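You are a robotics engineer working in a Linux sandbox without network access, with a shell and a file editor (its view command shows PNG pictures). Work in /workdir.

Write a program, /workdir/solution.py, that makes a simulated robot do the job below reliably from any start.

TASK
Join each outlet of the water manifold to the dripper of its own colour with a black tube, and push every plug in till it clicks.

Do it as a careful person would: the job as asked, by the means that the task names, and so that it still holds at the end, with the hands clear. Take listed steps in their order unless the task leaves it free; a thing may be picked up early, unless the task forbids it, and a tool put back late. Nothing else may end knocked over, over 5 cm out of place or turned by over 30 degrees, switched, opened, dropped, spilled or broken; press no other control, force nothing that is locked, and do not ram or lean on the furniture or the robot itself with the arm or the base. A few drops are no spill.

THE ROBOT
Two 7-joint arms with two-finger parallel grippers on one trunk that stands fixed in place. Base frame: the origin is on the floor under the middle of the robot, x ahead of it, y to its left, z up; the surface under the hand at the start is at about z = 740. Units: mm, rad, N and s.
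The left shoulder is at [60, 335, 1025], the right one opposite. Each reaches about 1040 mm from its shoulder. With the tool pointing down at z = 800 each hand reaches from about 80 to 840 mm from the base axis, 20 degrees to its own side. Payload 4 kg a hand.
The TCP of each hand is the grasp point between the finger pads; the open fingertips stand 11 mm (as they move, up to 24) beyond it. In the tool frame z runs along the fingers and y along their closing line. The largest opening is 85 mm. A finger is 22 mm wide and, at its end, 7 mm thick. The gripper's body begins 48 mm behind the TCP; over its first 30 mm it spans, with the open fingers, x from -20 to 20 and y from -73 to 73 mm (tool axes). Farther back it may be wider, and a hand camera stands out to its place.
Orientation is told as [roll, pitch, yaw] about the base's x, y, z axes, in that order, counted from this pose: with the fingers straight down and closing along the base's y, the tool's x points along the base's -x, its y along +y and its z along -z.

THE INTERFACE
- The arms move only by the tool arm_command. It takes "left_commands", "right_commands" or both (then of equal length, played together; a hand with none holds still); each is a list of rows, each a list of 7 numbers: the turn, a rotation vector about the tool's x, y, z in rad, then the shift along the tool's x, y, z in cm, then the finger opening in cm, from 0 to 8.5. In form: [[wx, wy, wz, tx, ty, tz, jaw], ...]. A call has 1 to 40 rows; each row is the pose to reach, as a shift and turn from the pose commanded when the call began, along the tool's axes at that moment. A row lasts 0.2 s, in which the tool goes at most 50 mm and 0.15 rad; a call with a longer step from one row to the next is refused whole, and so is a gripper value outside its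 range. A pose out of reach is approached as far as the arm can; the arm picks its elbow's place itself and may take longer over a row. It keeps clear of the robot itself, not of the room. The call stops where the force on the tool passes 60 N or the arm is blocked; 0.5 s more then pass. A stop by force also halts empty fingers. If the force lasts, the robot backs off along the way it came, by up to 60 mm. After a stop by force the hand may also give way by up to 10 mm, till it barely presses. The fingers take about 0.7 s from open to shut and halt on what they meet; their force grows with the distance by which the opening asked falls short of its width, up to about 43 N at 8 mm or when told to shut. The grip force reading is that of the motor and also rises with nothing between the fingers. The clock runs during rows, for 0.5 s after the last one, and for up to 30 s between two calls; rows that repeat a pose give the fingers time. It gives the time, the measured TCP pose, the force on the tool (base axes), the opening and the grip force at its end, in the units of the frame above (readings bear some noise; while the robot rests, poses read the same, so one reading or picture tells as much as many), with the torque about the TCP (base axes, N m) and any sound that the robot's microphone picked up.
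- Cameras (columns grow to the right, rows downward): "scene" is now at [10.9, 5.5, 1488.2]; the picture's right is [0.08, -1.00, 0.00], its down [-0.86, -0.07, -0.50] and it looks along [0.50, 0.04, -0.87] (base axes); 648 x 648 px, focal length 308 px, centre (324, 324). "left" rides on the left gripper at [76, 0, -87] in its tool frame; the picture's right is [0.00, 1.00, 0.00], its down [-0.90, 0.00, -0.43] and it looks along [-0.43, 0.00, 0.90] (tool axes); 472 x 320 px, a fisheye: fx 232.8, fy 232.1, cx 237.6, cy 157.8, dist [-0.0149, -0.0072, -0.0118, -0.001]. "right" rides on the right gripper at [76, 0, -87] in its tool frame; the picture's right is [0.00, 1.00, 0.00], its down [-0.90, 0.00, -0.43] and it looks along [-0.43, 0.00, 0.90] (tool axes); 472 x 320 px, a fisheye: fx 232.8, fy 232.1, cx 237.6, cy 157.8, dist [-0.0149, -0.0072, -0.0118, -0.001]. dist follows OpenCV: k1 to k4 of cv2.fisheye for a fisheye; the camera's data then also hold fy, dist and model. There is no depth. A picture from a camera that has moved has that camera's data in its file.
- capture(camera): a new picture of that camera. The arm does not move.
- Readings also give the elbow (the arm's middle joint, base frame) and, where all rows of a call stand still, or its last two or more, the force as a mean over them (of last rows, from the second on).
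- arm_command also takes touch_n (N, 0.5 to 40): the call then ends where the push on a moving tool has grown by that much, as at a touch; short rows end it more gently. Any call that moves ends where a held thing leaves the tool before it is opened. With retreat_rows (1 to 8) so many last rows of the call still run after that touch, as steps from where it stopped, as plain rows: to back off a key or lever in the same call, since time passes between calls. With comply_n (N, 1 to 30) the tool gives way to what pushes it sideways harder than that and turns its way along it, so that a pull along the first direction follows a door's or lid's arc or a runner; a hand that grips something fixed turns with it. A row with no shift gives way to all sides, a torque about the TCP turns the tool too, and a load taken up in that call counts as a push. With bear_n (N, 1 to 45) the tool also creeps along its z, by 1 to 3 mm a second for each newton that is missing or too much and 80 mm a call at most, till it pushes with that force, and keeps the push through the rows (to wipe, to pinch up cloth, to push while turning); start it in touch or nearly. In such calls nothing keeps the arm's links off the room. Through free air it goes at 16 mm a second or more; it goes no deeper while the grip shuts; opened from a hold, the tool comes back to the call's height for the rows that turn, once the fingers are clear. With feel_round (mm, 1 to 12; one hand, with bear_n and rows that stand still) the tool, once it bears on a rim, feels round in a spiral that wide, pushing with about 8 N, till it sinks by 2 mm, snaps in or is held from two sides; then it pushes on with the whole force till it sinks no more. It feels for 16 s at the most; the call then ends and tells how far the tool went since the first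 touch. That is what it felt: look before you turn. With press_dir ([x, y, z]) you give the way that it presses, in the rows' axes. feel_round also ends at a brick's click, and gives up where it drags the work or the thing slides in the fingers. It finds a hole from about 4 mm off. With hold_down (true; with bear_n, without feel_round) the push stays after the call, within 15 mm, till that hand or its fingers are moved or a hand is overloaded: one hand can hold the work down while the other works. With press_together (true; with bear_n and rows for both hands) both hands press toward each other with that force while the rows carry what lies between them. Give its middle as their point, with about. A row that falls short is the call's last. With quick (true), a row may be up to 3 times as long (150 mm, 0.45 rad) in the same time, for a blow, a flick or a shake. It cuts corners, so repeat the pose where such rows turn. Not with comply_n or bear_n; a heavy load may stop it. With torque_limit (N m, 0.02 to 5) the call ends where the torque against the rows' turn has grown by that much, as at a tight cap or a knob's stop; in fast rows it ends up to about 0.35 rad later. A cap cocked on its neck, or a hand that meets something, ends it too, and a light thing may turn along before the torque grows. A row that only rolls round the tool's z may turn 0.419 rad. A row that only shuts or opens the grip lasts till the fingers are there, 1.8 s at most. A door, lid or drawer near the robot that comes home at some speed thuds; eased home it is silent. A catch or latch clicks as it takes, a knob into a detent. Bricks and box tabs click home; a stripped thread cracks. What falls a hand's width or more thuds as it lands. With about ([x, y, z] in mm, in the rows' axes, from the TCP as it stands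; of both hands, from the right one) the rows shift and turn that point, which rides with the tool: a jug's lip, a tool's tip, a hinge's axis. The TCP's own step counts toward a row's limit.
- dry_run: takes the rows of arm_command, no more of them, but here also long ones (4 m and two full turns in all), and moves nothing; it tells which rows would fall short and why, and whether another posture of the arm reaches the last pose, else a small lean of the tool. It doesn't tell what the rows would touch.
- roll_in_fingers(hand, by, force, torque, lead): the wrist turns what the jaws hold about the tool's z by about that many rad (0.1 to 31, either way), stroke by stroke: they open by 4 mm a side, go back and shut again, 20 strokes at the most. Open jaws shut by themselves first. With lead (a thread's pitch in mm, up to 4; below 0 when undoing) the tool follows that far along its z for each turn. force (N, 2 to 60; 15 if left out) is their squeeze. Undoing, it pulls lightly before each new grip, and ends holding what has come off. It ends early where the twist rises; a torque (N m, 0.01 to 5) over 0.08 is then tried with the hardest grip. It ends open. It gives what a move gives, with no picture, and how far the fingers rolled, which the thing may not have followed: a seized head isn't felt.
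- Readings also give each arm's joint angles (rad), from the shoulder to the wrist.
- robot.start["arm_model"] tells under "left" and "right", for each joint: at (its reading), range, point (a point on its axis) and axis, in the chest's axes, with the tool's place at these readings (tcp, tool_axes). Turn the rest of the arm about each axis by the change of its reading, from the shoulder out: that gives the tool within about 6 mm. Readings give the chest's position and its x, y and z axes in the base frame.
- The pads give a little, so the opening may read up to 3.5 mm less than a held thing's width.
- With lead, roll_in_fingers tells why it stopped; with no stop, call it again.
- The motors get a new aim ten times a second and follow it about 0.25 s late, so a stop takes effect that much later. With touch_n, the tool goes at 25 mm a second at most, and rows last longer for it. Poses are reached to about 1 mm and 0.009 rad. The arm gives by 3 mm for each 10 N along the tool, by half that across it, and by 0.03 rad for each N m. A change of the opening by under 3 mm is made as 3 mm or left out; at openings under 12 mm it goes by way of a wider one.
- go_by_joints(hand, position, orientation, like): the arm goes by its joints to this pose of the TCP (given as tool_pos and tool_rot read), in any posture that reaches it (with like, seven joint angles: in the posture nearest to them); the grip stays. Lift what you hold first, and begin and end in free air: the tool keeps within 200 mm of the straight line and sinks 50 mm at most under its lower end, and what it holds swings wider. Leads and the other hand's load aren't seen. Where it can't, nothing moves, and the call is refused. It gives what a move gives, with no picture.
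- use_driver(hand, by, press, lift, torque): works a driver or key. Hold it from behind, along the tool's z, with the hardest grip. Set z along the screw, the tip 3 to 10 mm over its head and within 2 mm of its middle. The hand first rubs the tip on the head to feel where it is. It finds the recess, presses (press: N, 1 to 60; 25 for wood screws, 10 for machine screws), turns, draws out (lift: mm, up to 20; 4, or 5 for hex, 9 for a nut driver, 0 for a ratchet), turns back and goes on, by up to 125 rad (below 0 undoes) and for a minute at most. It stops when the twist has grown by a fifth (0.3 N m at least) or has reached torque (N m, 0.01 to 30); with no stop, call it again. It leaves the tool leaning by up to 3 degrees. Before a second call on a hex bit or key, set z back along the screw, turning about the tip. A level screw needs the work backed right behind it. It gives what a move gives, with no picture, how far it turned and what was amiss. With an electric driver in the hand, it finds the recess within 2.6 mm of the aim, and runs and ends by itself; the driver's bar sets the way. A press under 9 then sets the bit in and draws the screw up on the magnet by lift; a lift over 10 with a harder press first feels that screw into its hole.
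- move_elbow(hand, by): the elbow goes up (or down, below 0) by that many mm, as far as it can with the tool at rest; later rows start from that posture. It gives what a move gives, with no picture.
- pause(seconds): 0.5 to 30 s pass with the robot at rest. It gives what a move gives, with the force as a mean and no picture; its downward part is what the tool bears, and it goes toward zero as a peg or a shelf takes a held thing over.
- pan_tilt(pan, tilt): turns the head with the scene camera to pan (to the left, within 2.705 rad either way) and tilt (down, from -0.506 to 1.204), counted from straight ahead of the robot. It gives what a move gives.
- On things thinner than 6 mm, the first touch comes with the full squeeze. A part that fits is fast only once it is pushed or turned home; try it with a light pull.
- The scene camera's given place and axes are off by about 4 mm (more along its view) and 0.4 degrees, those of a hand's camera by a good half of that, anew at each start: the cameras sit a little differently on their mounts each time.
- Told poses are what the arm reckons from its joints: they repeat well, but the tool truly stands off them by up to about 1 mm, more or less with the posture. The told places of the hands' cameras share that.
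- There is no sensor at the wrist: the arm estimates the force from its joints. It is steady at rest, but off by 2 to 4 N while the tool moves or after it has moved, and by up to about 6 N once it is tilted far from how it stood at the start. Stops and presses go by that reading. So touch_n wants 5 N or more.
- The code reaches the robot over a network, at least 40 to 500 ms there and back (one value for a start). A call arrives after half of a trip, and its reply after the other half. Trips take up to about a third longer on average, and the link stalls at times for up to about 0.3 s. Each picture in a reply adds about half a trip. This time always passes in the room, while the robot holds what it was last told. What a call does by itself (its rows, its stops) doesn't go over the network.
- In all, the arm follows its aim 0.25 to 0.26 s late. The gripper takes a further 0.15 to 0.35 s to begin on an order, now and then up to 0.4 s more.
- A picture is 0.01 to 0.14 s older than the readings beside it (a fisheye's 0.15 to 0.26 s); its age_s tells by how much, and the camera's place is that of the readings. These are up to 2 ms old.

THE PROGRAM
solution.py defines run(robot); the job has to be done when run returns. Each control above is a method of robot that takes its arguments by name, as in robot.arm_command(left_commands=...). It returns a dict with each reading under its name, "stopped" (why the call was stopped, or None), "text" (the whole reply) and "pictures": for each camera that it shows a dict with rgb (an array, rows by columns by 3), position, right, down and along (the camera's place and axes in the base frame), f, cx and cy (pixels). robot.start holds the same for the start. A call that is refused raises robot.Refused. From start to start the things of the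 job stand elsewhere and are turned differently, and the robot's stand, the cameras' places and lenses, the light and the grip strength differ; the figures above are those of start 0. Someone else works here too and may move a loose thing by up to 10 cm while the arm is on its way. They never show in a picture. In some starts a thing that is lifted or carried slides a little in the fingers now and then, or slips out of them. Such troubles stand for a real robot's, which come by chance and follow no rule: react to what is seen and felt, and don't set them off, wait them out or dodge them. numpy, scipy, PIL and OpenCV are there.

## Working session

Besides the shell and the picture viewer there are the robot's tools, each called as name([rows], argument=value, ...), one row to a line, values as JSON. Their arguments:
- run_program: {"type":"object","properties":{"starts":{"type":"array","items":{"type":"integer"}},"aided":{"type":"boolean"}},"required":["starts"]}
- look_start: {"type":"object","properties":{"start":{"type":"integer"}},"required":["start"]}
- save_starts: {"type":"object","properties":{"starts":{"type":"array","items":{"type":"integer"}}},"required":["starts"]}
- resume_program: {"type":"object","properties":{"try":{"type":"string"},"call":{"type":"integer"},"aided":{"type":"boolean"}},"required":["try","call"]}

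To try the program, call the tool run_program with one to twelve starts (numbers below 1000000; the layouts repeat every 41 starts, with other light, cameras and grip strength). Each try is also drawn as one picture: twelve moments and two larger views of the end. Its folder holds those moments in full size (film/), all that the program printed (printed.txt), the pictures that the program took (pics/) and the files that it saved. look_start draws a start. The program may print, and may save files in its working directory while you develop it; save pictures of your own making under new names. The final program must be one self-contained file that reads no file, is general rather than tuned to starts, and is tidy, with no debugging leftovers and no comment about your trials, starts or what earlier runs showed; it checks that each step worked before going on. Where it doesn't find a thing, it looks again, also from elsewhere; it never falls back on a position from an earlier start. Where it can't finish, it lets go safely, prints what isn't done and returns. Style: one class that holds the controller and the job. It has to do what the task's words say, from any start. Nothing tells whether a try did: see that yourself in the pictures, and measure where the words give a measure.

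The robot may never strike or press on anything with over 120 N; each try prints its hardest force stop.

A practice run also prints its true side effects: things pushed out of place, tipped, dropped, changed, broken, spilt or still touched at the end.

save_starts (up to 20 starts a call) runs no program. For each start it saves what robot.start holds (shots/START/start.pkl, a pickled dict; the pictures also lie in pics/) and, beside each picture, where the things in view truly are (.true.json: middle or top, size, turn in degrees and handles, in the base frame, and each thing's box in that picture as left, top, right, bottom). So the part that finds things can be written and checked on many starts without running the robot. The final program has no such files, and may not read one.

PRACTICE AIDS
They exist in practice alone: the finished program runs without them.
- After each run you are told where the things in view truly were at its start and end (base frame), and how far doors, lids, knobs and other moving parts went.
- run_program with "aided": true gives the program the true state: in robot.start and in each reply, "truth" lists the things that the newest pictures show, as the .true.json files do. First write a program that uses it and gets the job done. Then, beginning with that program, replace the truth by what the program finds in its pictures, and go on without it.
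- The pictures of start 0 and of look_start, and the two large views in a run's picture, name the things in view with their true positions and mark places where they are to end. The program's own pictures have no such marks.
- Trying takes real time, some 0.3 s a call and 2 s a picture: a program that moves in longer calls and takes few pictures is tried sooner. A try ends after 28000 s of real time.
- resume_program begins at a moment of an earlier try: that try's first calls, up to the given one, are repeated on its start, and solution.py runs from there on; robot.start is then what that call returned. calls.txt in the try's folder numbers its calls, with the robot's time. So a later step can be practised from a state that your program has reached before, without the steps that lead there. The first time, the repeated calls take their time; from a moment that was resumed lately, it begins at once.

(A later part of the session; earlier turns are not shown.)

View /workdir/v/end.png

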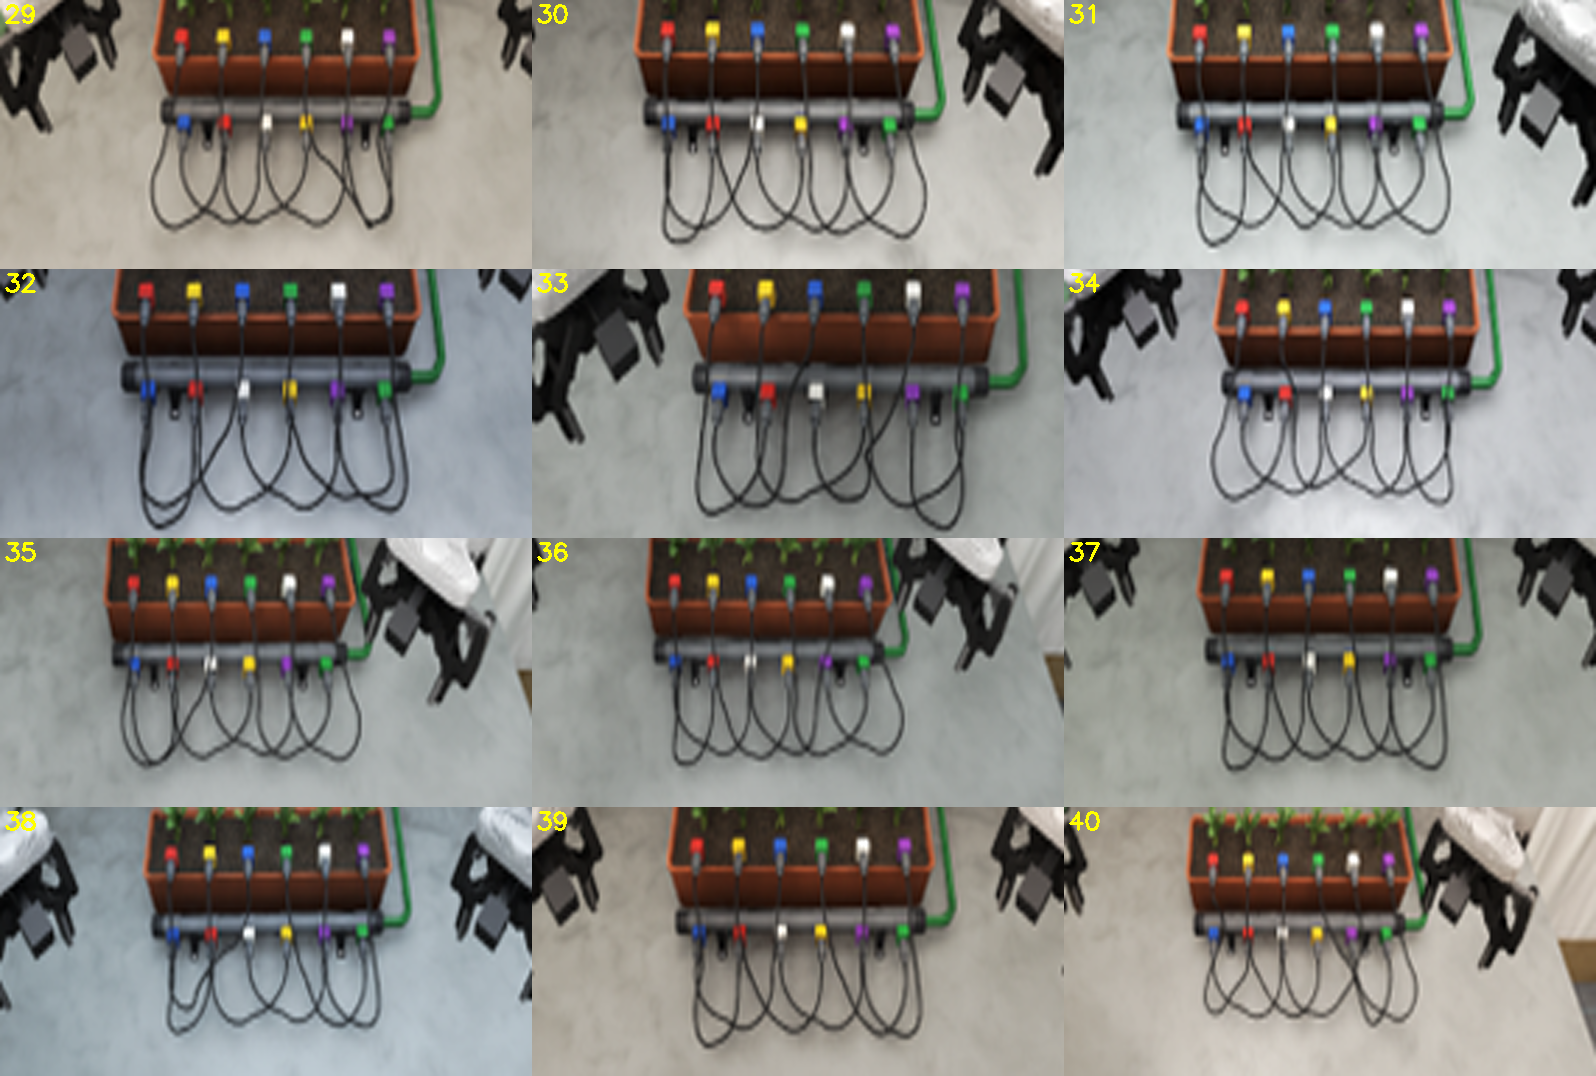

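run_program(starts=[410,453,495,538,580,623,665,707,749,791,835,879])

```text
start 410: the program ran to its end; ended at 1113 s after 428 calls; force stops 0; side effects: none; picture: runs/040_start410/film.png
truly, at the start (base frame, mm): drip tube middle [572.0, 233.0, 743.0]; tube plug middle [489.0, 284.0, 747.0], turned -114.0 degrees; tube plug middle [472.0, 246.0, 747.0], turned -114.0 degrees; drip tube middle [452.0, 159.0, 743.0]; tube plug middle [357.0, 204.0, 747.0], turned -104.0 degrees; tube plug middle [347.0, 163.0, 747.0], turned -104.0 degrees; drip tube middle [557.0, 89.0, 774.0]; tube plug middle [464.0, 65.0, 747.0], turned -68.0 degrees; tube plug middle [479.0, 26.0, 747.0], turned -68.0 degrees; drip tube middle [501.0, -2.0, 743.0]; tube plug middle [399.0, -28.0, 747.0], turned -64.0 degrees; tube plug middle [417.0, -65.0, 747.0], turned -64.0 degrees; drip tube middle [540.0, -223.0, 743.0]; tube plug middle [450.0, -168.0, 747.0], turned -110.0 degrees; tube plug middle [436.0, -207.0, 747.0], turned -110.0 degrees; drip tube middle [455.0, -240.0, 750.0]
truly, at the end (base frame, mm): drip tube middle [503.0, -66.0, 784.0]; tube plug middle [545.0, 33.0, 774.0], turned 90.0 degrees; tube plug middle [615.0, -119.0, 844.0], turned 90.0 degrees; drip tube middle [490.0, -186.0, 796.0]; tube plug middle [615.0, -195.0, 844.0], turned 90.0 degrees; tube plug middle [545.0, -119.0, 774.0], turned 90.0 degrees; drip tube middle [523.0, 174.0, 778.0]; tube plug middle [615.0, 185.0, 844.0], turned 90.0 degrees; tube plug middle [545.0, 109.0, 774.0], turned 90.0 degrees; drip tube middle [501.0, 45.0, 779.0]; tube plug middle [615.0, 109.0, 844.0], turned 90.0 degrees; tube plug middle [545.0, -43.0, 774.0], turned 90.0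 degrees; drip tube middle [496.0, -98.0, 783.0]; tube plug middle [545.0, -195.0, 774.0], turned 90.0 degrees; tube plug middle [615.0, -43.0, 844.0], turned 90.0 degrees; drip tube middle [489.0, 91.0, 800.0]

start 453: the program ran to its end; ended at 1071 s after 467 calls; force stops 0; side effects: none; picture: runs/040_start453/film.png
truly, at the start (base frame, mm): drip tube middle [592.0, 404.0, 743.0]; tube plug middle [488.0, 386.0, 747.0], turned -69.0 degrees; tube plug middle [503.0, 347.0, 747.0], turned -69.0 degrees; drip tube middle [539.0, 202.0, 743.0]; tube plug middle [448.0, 255.0, 747.0], turned -108.0 degrees; tube plug middle [435.0, 215.0, 747.0], turned -108.0 degrees; drip tube middle [600.0, 159.0, 776.0]; tube plug middle [515.0, 156.0, 747.0], turned -74.0 degrees; tube plug middle [526.0, 116.0, 747.0], turned -74.0 degrees; drip tube middle [521.0, 105.0, 743.0]; tube plug middle [419.0, 78.0, 747.0], turned -63.0 degrees; tube plug middle [438.0, 40.0, 747.0], turned -63.0 degrees; drip tube middle [579.0, -60.0, 747.0]; tube plug middle [493.0, -52.0, 747.0], turned -76.0 degrees; tube plug middle [503.0, -93.0, 747.0], turned -76.0 degrees; drip tube middle [555.0, -227.0, 743.0]
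truly, at the end (base frame, mm): drip tube middle [539.0, -6.0, 797.0]; tube plug middle [595.0, -95.0, 774.0], turned 90.0 degrees; tube plug middle [665.0, 57.0, 843.0], turned 89.0 degrees; drip tube middle [550.0, 272.0, 780.0]; tube plug middle [665.0, 285.0, 844.0], turned 90.0 degrees; tube plug middle [595.0, 209.0, 774.0], turned 90.0 degrees; drip tube middle [545.0, 190.0, 786.0]; tube plug middle [595.0, 285.0, 774.0], turned 91.0 degrees; tube plug middle [665.0, 133.0, 844.0], turned 90.0 degrees; drip tube middle [543.0, 35.0, 791.0]; tube plug middle [665.0, -19.0, 844.0], turned 89.0 degrees; tube plug middle [595.0, 133.0, 774.0], turned 90.0 degrees; drip tube middle [545.0, -59.0, 785.0]; tube plug middle [665.0, -95.0, 844.0], turned 90.0 degrees; tube plug middle [595.0, -19.0, 774.0], turned 89.0 degrees; drip tube middle [541.0, 153.0, 795.0]

start 495: the program ran to its end; ended at 1290 s after 548 calls; force stops 0; side effects: none; picture: runs/040_start495/film.png
truly, at the start (base frame, mm): drip tube middle [677.0, 328.0, 743.0]; tube plug middle [574.0, 351.0, 747.0], turned -91.0 degrees; tube plug middle [574.0, 309.0, 747.0], turned -91.0 degrees; drip tube middle [539.0, 253.0, 743.0]; tube plug middle [435.0, 236.0, 747.0], turned -69.0 degrees; tube plug middle [450.0, 197.0, 747.0], turned -69.0 degrees; drip tube middle [639.0, 91.0, 743.0]; tube plug middle [536.0, 115.0, 747.0], turned -91.0 degrees; tube plug middle [535.0, 73.0, 747.0], turned -91.0 degrees; drip tube middle [623.0, -25.0, 743.0]; tube plug middle [532.0, 28.0, 747.0], turned -109.0 degrees; tube plug middle [519.0, -11.0, 747.0], turned -109.0 degrees; drip tube middle [605.0, -112.0, 757.0]; tube plug middle [560.0, -85.0, 747.0], turned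 -94.0 degrees; tube plug middle [557.0, -126.0, 747.0], turned -93.0 degrees; drip tube middle [618.0, -177.0, 743.0]
truly, at the end (base frame, mm): drip tube middle [596.0, -67.0, 791.0]; tube plug middle [715.0, 7.0, 844.0], turned 90.0 degrees; tube plug middle [645.0, -145.0, 774.0], turned 90.0 degrees; drip tube middle [593.0, 104.0, 789.0]; tube plug middle [645.0, 7.0, 774.0], turned 89.0 degrees; tube plug middle [715.0, 159.0, 844.0], turned 90.0 degrees; drip tube middle [594.0, 138.0, 788.0]; tube plug middle [715.0, 83.0, 844.0], turned 89.0 degrees; tube plug middle [645.0, 235.0, 774.0], turned 91.0 degrees; drip tube middle [600.0, -8.0, 780.0]; tube plug middle [645.0, 83.0, 774.0], turned 90.0 degrees; tube plug middle [715.0, -69.0, 844.0], turned 89.0 degrees; drip tube middle [599.0, -111.0, 807.0]; tube plug middle [715.0, -145.0, 844.0], turned 90.0 degrees; tube plug middle [645.0, -69.0, 774.0], turned 90.0 degrees; drip tube middle [589.0, 225.0, 796.0]

start 538: the program ran to its end; ended at 1402 s after 522 calls; force stops 0; side effects: none; picture: runs/040_start538/film.png
truly, at the start (base frame, mm): drip tube middle [519.0, 215.0, 743.0]; tube plug middle [416.0, 234.0, 747.0], turned -91.0 degrees; tube plug middle [415.0, 201.0, 747.0], turned -91.0 degrees; drip tube middle [441.0, 131.0, 743.0]; tube plug middle [345.0, 88.0, 747.0], turned -53.0 degrees; tube plug middle [370.0, 54.0, 747.0], turned -54.0 degrees; drip tube middle [556.0, -87.0, 743.0]; tube plug middle [460.0, -43.0, 747.0], turned -103.0 degrees; tube plug middle [451.0, -84.0, 747.0], turned -103.0 degrees; drip tube middle [474.0, -158.0, 745.0]; tube plug middle [373.0, -128.0, 747.0], turned -96.0 degrees; tube plug middle [370.0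, -168.0, 747.0], turned -95.0 degrees; drip tube middle [453.0, -209.0, 745.0]; tube plug middle [353.0, -235.0, 748.0], turned -66.0 degrees; tube plug middle [360.0, -255.0, 747.0], turned -73.0 degrees; drip tube middle [528.0, -387.0, 743.0]
truly, at the end (base frame, mm): drip tube middle [489.0, -285.0, 798.0]; tube plug middle [615.0, -295.0, 844.0], turned 90.0 degrees; tube plug middle [545.0, -219.0, 774.0], turned 90.0 degrees; drip tube middle [493.0, -47.0, 791.0]; tube plug middle [545.0, -143.0, 774.0], turned 89.0 degrees; tube plug middle [615.0, 9.0, 844.0], turned 90.0 degrees; drip tube middle [492.0, 56.0, 781.0]; tube plug middle [545.0, 9.0, 774.0], turned 90.0 degrees; tube plug middle [615.0, 85.0, 844.0], turned 90.0 degrees; drip tube middle [503.0, -215.0, 780.0]; tube plug middle [615.0, -143.0, 844.0], turned 89.0 degrees; tube plug middle [545.0, -295.0, 774.0], turned 90.0 degrees; drip tube middle [495.0, 9.0, 804.0]; tube plug middle [615.0, -67.0, 844.0], turned -90.0 degrees; tube plug middle [545.0, 85.0, 774.0], turned -91.0 degrees; drip tube middle [491.0, -164.0, 794.0]

start 580: the program ran to its end; ended at 879 s after 434 calls; force stops 0; side effects: none; picture: runs/040_start580/film.png
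truly, at the start (base frame, mm): drip tube middle [474.0, 237.0, 743.0]; tube plug middle [369.0, 248.0, 747.0], turned -85.0 degrees; tube plug middle [373.0, 206.0, 747.0], turned -85.0 degrees; drip tube middle [452.0, 29.0, 743.0]; tube plug middle [366.0, 92.0, 747.0], turned -115.0 degrees; tube plug middle [349.0, 54.0, 747.0], turned -115.0 degrees; drip tube middle [459.0, -73.0, 743.0]; tube plug middle [354.0, -57.0, 747.0], turned -87.0 degrees; tube plug middle [357.0, -99.0, 747.0], turned -87.0 degrees; drip tube middle [492.0, -159.0, 743.0]; tube plug middle [387.0, -155.0, 747.0], turned -80.0 degrees; tube plug middle [394.0, -197.0, 747.0], turned -80.0 degrees; drip tube middle [396.0, -259.0, 743.0]; tube plug middle [291.0, -246.0, 747.0], turned -85.0 degrees; tube plug middle [294.0, -288.0, 747.0], turned -85.0 degrees; drip tube middle [478.0, -443.0, 743.0]
truly, at the end (base frame, mm): drip tube middle [441.0, -9.0, 794.0]; tube plug middle [565.0, -67.0, 844.0], turned 89.0 degrees; tube plug middle [495.0, 85.0, 774.0], turned 90.0 degrees; drip tube middle [445.0, 55.0, 779.0]; tube plug middle [495.0, 9.0, 774.0], turned 90.0 degrees; tube plug middle [565.0, 85.0, 844.0], turned 91.0 degrees; drip tube middle [442.0, -47.0, 791.0]; tube plug middle [495.0, -143.0, 774.0], turned 90.0 degrees; tube plug middle [565.0, 9.0, 844.0], turned 90.0 degrees; drip tube middle [443.0, -198.0, 790.0]; tube plug middle [495.0, -295.0, 774.0], turned 89.0 degrees; tube plug middle [565.0, -143.0, 844.0], turned 90.0 degrees; drip tube middle [439.0, -285.0, 798.0]; tube plug middle [565.0, -295.0, 844.0], turned 90.0 degrees; tube plug middle [495.0, -219.0, 774.0], turned 90.0 degrees; drip tube middle [442.0, -164.0, 794.0]

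start 623: the program ran to its end; ended at 1136 s after 498 calls; force stops 0; side effects: none; picture: runs/040_start623/film.png
truly, at the start (base frame, mm): drip tube middle [457.0, 176.0, 743.0]; tube plug middle [353.0, 160.0, 747.0], turned -69.0 degrees; tube plug middle [368.0, 120.0, 747.0], turned -69.0 degrees; drip tube middle [507.0, 35.0, 743.0]; tube plug middle [417.0, 45.0, 747.0], turned -89.0 degrees; tube plug middle [418.0, 3.0, 747.0], turned -89.0 degrees; drip tube middle [548.0, -101.0, 743.0]; tube plug middle [450.0, -61.0, 747.0], turned -101.0 degrees; tube plug middle [442.0, -103.0, 747.0], turned -101.0 degrees; drip tube middle [426.0, -218.0, 747.0]; tube plug middle [349.0, -150.0, 748.0], turned 40.0 degrees; tube plug middle [339.0, -173.0, 749.0], turned 69.0 degrees; drip tube middle [444.0, -249.0, 745.0]; tube plug middle [344.0, -244.0, 747.0], turned -81.0 degrees; tube plug middle [339.0, -267.0, 747.0], turned -89.0 degrees; drip tube middle [482.0, -402.0, 743.0]
truly, at the end (base frame, mm): drip tube middle [500.0, -207.0, 780.0]; tube plug middle [615.0, -143.0, 843.0], turned 89.0 degrees; tube plug middle [545.0, -295.0, 774.0], turned 90.0 degrees; drip tube middle [491.0, 48.0, 786.0]; tube plug middle [545.0, 9.0, 774.0], turned 90.0 degrees; tube plug middle [615.0, 85.0, 844.0], turned 91.0 degrees; drip tube middle [496.0, -45.0, 783.0]; tube plug middle [545.0, -143.0, 774.0], turned 89.0 degrees; tube plug middle [615.0, 9.0, 843.0], turned 90.0 degrees; drip tube middle [495.0, 1.0, 794.0]; tube plug middle [615.0, -67.0, 844.0], turned -90.0 degrees; tube plug middle [545.0, 85.0, 774.0], turned -90.0 degrees; drip tube middle [501.0, -159.0, 786.0]; tube plug middle [615.0, -219.0, 844.0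], turned -89.0 degrees; tube plug middle [545.0, -67.0, 774.0], turned -89.0 degrees; drip tube middle [489.0, -285.0, 797.0]

start 665: the program ran to its end; ended at 1227 s after 585 calls; force stops 0; side effects: none; picture: runs/040_start665/film.png
truly, at the start (base frame, mm): drip tube middle [495.0, 140.0, 743.0]; tube plug middle [419.0, 210.0, 747.0], turned -124.0 degrees; tube plug middle [395.0, 176.0, 747.0], turned -125.0 degrees; drip tube middle [589.0, 70.0, 760.0]; tube plug middle [524.0, 81.0, 747.0], turned -85.0 degrees; tube plug middle [528.0, 39.0, 747.0], turned -85.0 degrees; drip tube middle [609.0, -35.0, 743.0]; tube plug middle [505.0, -10.0, 747.0], turned -83.0 degrees; tube plug middle [510.0, -52.0, 747.0], turned -83.0 degrees; drip tube middle [611.0, -139.0, 743.0]; tube plug middle [507.0, -116.0, 747.0], turned -84.0 degrees; tube plug middle [512.0, -158.0, 747.0], turned -84.0 degrees; drip tube middle [610.0, -344.0, 774.0]; tube plug middle [516.0, -312.0, 747.0], turned -94.0 degrees; tube plug middle [514.0, -354.0, 747.0], turned -94.0 degrees; drip tube middle [483.0, -305.0, 743.0]
truly, at the end (base frame, mm): drip tube middle [543.0, -166.0, 793.0]; tube plug middle [665.0, -219.0, 844.0], turned 90.0 degrees; tube plug middle [595.0, -67.0, 774.0], turned 90.0 degrees; drip tube middle [557.0, -15.0, 808.0]; tube plug middle [595.0, 85.0, 774.0], turned 90.0 degrees; tube plug middle [665.0, -67.0, 845.0], turned 91.0 degrees; drip tube middle [548.0, 59.0, 778.0]; tube plug middle [595.0, 9.0, 774.0], turned 90.0 degrees; tube plug middle [665.0, 84.0, 844.0], turned 92.0 degrees; drip tube middle [552.0, -48.0, 779.0]; tube plug middle [665.0, 9.0, 844.0], turned 90.0 degrees; tube plug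 middle [595.0, -143.0, 774.0], turned 90.0 degrees; drip tube middle [538.0, -279.0, 799.0]; tube plug middle [665.0, -295.0, 844.0], turned 90.0 degrees; tube plug middle [595.0, -219.0, 774.0], turned 90.0 degrees; drip tube middle [543.0, -199.0, 789.0]

start 707: the program ran to its end; ended at 1344 s after 621 calls; force stops 0; side effects: none; picture: runs/040_start707/film.png
truly, at the start (base frame, mm): drip tube middle [493.0, 326.0, 743.0]; tube plug middle [396.0, 367.0, 747.0], turned -101.0 degrees; tube plug middle [388.0, 326.0, 747.0], turned -101.0 degrees; drip tube middle [606.0, 210.0, 781.0]; tube plug middle [513.0, 221.0, 747.0], turned -86.0 degrees; tube plug middle [516.0, 179.0, 747.0], turned -86.0 degrees; drip tube middle [521.0, 130.0, 743.0]; tube plug middle [418.0, 108.0, 747.0], turned -67.0 degrees; tube plug middle [434.0, 69.0, 747.0], turned -67.0 degrees; drip tube middle [599.0, -60.0, 743.0]; tube plug middle [500.0, -22.0, 747.0], turned -100.0 degrees; tube plug middle [493.0, -63.0, 747.0], turned -100.0 degrees; drip tube middle [496.0, -99.0, 743.0]; tube plug middle [392.0, -76.0, 747.0], turned -87.0 degrees; tube plug middle [394.0, -118.0, 747.0], turned -88.0 degrees; drip tube middle [529.0, -213.0, 743.0]
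truly, at the end (base frame, mm): drip tube middle [540.0, 103.0, 799.0]; tube plug middle [595.0, 7.0, 774.0], turned 89.0 degrees; tube plug middle [665.0, 159.0, 844.0], turned 90.0 degrees; drip tube middle [556.0, -34.0, 794.0]; tube plug middle [594.0, 82.0, 774.0], turned 91.0 degrees; tube plug middle [665.0, -69.0, 844.0], turned 90.0 degrees; drip tube middle [558.0, -85.0, 840.0]; tube plug middle [595.0, -69.0, 774.0], turned 89.0 degrees; tube plug middle [665.0, -145.0, 844.0], turned 90.0 degrees; drip tube middle [543.0, -49.0, 796.0]; tube plug middle [665.0, 7.0, 844.0], turned -90.0 degrees; tube plug middle [595.0, -145.0, 774.0], turned -91.0 degrees; drip tube middle [543.0, 139.0, 789.0]; tube plug middle [665.0, 83.0, 844.0], turned 90.0 degrees; tube plug middle [595.0, 235.0, 774.0], turned 91.0 degrees; drip tube middle [538.0, 224.0, 798.0]

start 749: the program ran to its end; ended at 911 s after 432 calls; force stops 0; side effects: none; picture: runs/040_start749/film.png
truly, at the start (base frame, mm): drip tube middle [585.0, 297.0, 743.0]; tube plug middle [479.0, 300.0, 747.0], turned -80.0 degrees; tube plug middle [487.0, 258.0, 747.0], turned -80.0 degrees; drip tube middle [551.0, 190.0, 743.0]; tube plug middle [457.0, 206.0, 747.0], turned -91.0 degrees; tube plug middle [456.0, 164.0, 747.0], turned -91.0 degrees; drip tube middle [477.0, 117.0, 743.0]; tube plug middle [391.0, 179.0, 747.0], turned -111.0 degrees; tube plug middle [376.0, 140.0, 747.0], turned -112.0 degrees; drip tube middle [615.0, -8.0, 743.0]; tube plug middle [517.0, 23.0, 747.0], turned -97.0 degrees; tube plug middle [512.0, -19.0, 747.0], turned -97.0 degrees; drip tube middle [577.0, -110.0, 745.0]; tube plug middle [496.0, -94.0, 747.0],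 turned -95.0 degrees; tube plug middle [493.0, -136.0, 747.0], turned -95.0 degrees; drip tube middle [493.0, -251.0, 743.0]
truly, at the end (base frame, mm): drip tube middle [539.0, 224.0, 798.0]; tube plug middle [595.0, 159.0, 774.0], turned 90.0 degrees; tube plug middle [666.0, 235.0, 844.0], turned 90.0 degrees; drip tube middle [574.0, 140.0, 776.0]; tube plug middle [595.0, 235.0, 774.0], turned 91.0 degrees; tube plug middle [666.0, 83.0, 844.0], turned 90.0 degrees; drip tube middle [552.0, 99.0, 782.0]; tube plug middle [666.0, 159.0, 844.0], turned 90.0 degrees; tube plug middle [595.0, 7.0, 774.0], turned 90.0 degrees; drip tube middle [552.0, -9.0, 779.0]; tube plug middle [595.0, 83.0, 774.0], turned 90.0 degrees; tube plug middle [665.0, -69.0, 844.0], turned 91.0 degrees; drip tube middle [558.0, -108.0, 774.0]; tube plug middle [665.0, -145.0, 844.0], turned 89.0 degrees; tube plug middle [595.0, -69.0, 774.0], turned 90.0 degrees; drip tube middle [542.0, -49.0, 791.0]

start 791: the program ran to its end; ended at 905 s after 435 calls; force stops 0; side effects: none; picture: runs/040_start791/film.png
truly, at the start (base frame, mm): drip tube middle [492.0, 221.0, 743.0]; tube plug middle [401.0, 276.0, 747.0], turned -110.0 degrees; tube plug middle [387.0, 237.0, 747.0], turned -110.0 degrees; drip tube middle [469.0, 127.0, 743.0]; tube plug middle [378.0, 180.0, 747.0], turned -108.0 degrees; tube plug middle [365.0, 140.0, 747.0], turned -108.0 degrees; drip tube middle [546.0, 35.0, 743.0]; tube plug middle [441.0, 45.0, 747.0], turned -84.0 degrees; tube plug middle [446.0, 3.0, 747.0], turned -84.0 degrees; drip tube middle [506.0, -50.0, 743.0]; tube plug middle [401.0, -50.0, 747.0], turned -79.0 degrees; tube plug middle [409.0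, -91.0, 747.0], turned -79.0 degrees; drip tube middle [444.0, -152.0, 743.0]; tube plug middle [341.0, -130.0, 747.0], turned -90.0 degrees; tube plug middle [341.0, -172.0, 747.0], turned -90.0 degrees; drip tube middle [456.0, -235.0, 743.0]
truly, at the end (base frame, mm): drip tube middle [491.0, 90.0, 796.0]; tube plug middle [615.0, 33.0, 844.0], turned 90.0 degrees; tube plug middle [546.0, 185.0, 774.0], turned 90.0 degrees; drip tube middle [489.0, -185.0, 797.0]; tube plug middle [615.0, -195.0, 844.0], turned 90.0 degrees; tube plug middle [545.0, -119.0, 774.0], turned 90.0 degrees; drip tube middle [496.0, 156.0, 778.0]; tube plug middle [545.0, 109.0, 774.0], turned 90.0 degrees; tube plug middle [615.0, 185.0, 844.0], turned 91.0 degrees; drip tube middle [492.0, 54.0, 792.0]; tube plug middle [545.0, -43.0, 774.0], turned 89.0 degrees; tube plug middle [615.0, 109.0, 844.0], turned 90.0 degrees; drip tube middle [493.0, -98.0, 790.0]; tube plug middle [545.0, -195.0, 774.0], turned 90.0 degrees; tube plug middle [615.0, -43.0, 844.0], turned 90.0 degrees; drip tube middle [491.0, -63.0, 796.0]

start 835: the program ran to its end; ended at 1742 s after 678 calls; force stops 0; side effects: none; picture: runs/040_start835/film.png
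truly, at the start (base frame, mm): drip tube middle [568.0, 328.0, 743.0]; tube plug middle [474.0, 377.0, 747.0], turned -106.0 degrees; tube plug middle [463.0, 336.0, 747.0], turned -106.0 degrees; drip tube middle [513.0, 248.0, 743.0]; tube plug middle [408.0, 252.0, 747.0], turned -81.0 degrees; tube plug middle [414.0, 211.0, 747.0], turned -81.0 degrees; drip tube middle [492.0, 95.0, 743.0]; tube plug middle [402.0, 159.0, 747.0], turned -117.0 degrees; tube plug middle [393.0, 116.0, 747.0], turned -115.0 degrees; drip tube middle [540.0, 49.0, 745.0]; tube plug middle [432.0, 72.0, 748.0], turned -87.0 degrees; tube plug middle [448.0, -16.0, 747.0], turned -67.0 degrees; drip tube middle [588.0, -93.0, 767.0]; tube plug middle [520.0, -60.0, 747.0], turned -102.0 degrees; tube plug middle [511.0, -101.0, 747.0], turned -102.0 degrees; drip tube middle [541.0, -159.0, 743.0]
truly, at the end (base frame, mm): drip tube middle [539.0, 274.0, 797.0]; tube plug middle [595.0, 209.0, 774.0], turned 90.0 degrees; tube plug middle [665.0, 285.0, 844.0], turned 89.0 degrees; drip tube middle [551.0, 44.0, 781.0]; tube plug middle [596.0, 133.0, 774.0], turned 90.0 degrees; tube plug middle [665.0, -19.0, 844.0], turned 90.0 degrees; drip tube middle [545.0, 188.0, 787.0]; tube plug middle [665.0, 133.0, 844.0], turned 90.0 degrees; tube plug middle [595.0, 285.0, 774.0], turned 91.0 degrees; drip tube middle [550.0, -72.0, 780.0]; tube plug middle [595.0, -19.0, 774.0], turned 89.0 degrees; tube plug middle [665.0, -95.0, 844.0], turned 89.0 degrees; drip tube middle [566.0, -20.0, 820.0]; tube plug middle [595.0, -95.0, 774.0], turned 90.0 degrees; tube plug middle [665.0, 57.0, 844.0], turned -91.0 degrees; drip tube middle [542.0, 154.0, 792.0]

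start 879: the program ran to its end; ended at 901 s after 429 calls; force stops 0; side effects: none; picture: runs/040_start879/film.png
truly, at the start (base frame, mm): drip tube middle [675.0, 269.0, 743.0]; tube plug middle [570.0, 272.0, 747.0], turned -80.0 degrees; tube plug middle [577.0, 231.0, 747.0], turned -80.0 degrees; drip tube middle [610.0, 98.0, 745.0]; tube plug middle [523.0, 124.0, 747.0], turned -93.0 degrees; tube plug middle [520.0, 83.0, 747.0], turned -93.0 degrees; drip tube middle [576.0, 21.0, 743.0]; tube plug middle [472.0, 7.0, 747.0], turned -71.0 degrees; tube plug middle [486.0, -32.0, 747.0], turned -71.0 degrees; drip tube middle [613.0, -108.0, 743.0]; tube plug middle [512.0, -78.0, 747.0], turned -95.0 degrees; tube plug middle [508.0, -120.0, 747.0], turned -95.0 degrees; drip tube middle [640.0, -177.0, 743.0]; tube plug middle [535.0, -184.0, 747.0], turned -75.0 degrees; tube plug middle [545.0, -225.0, 747.0], turned -75.0 degrees; drip tube middle [585.0, -302.0, 743.0]
truly, at the end (base frame, mm): drip tube middle [590.0, 44.0, 795.0]; tube plug middle [715.0, -17.0, 844.0], turned 90.0 degrees; tube plug middle [646.0, 135.0, 774.0], turned 90.0 degrees; drip tube middle [594.0, 97.0, 786.0]; tube plug middle [645.0, 59.0, 774.0], turned 90.0 degrees; tube plug middle [715.0, 135.0, 844.0], turned 90.0 degrees; drip tube middle [597.0, -107.0, 784.0]; tube plug middle [645.0, -17.0, 774.0], turned 90.0 degrees; tube plug middle [715.0, -169.0, 843.0], turned 89.0 degrees; drip tube middle [602.0, -7.0, 779.0]; tube plug middle [715.0, 59.0, 844.0], turned 90.0 degrees; tube plug middle [645.0, -93.0, 774.0], turned 90.0 degrees; drip tube middle [600.0, -147.0, 779.0]; tube plug middle [645.0, -245.0, 774.0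], turned 88.0 degrees; tube plug middle [715.0, -93.0, 844.0], turned 90.0 degrees; drip tube middle [590.0, -237.0, 794.0]
```

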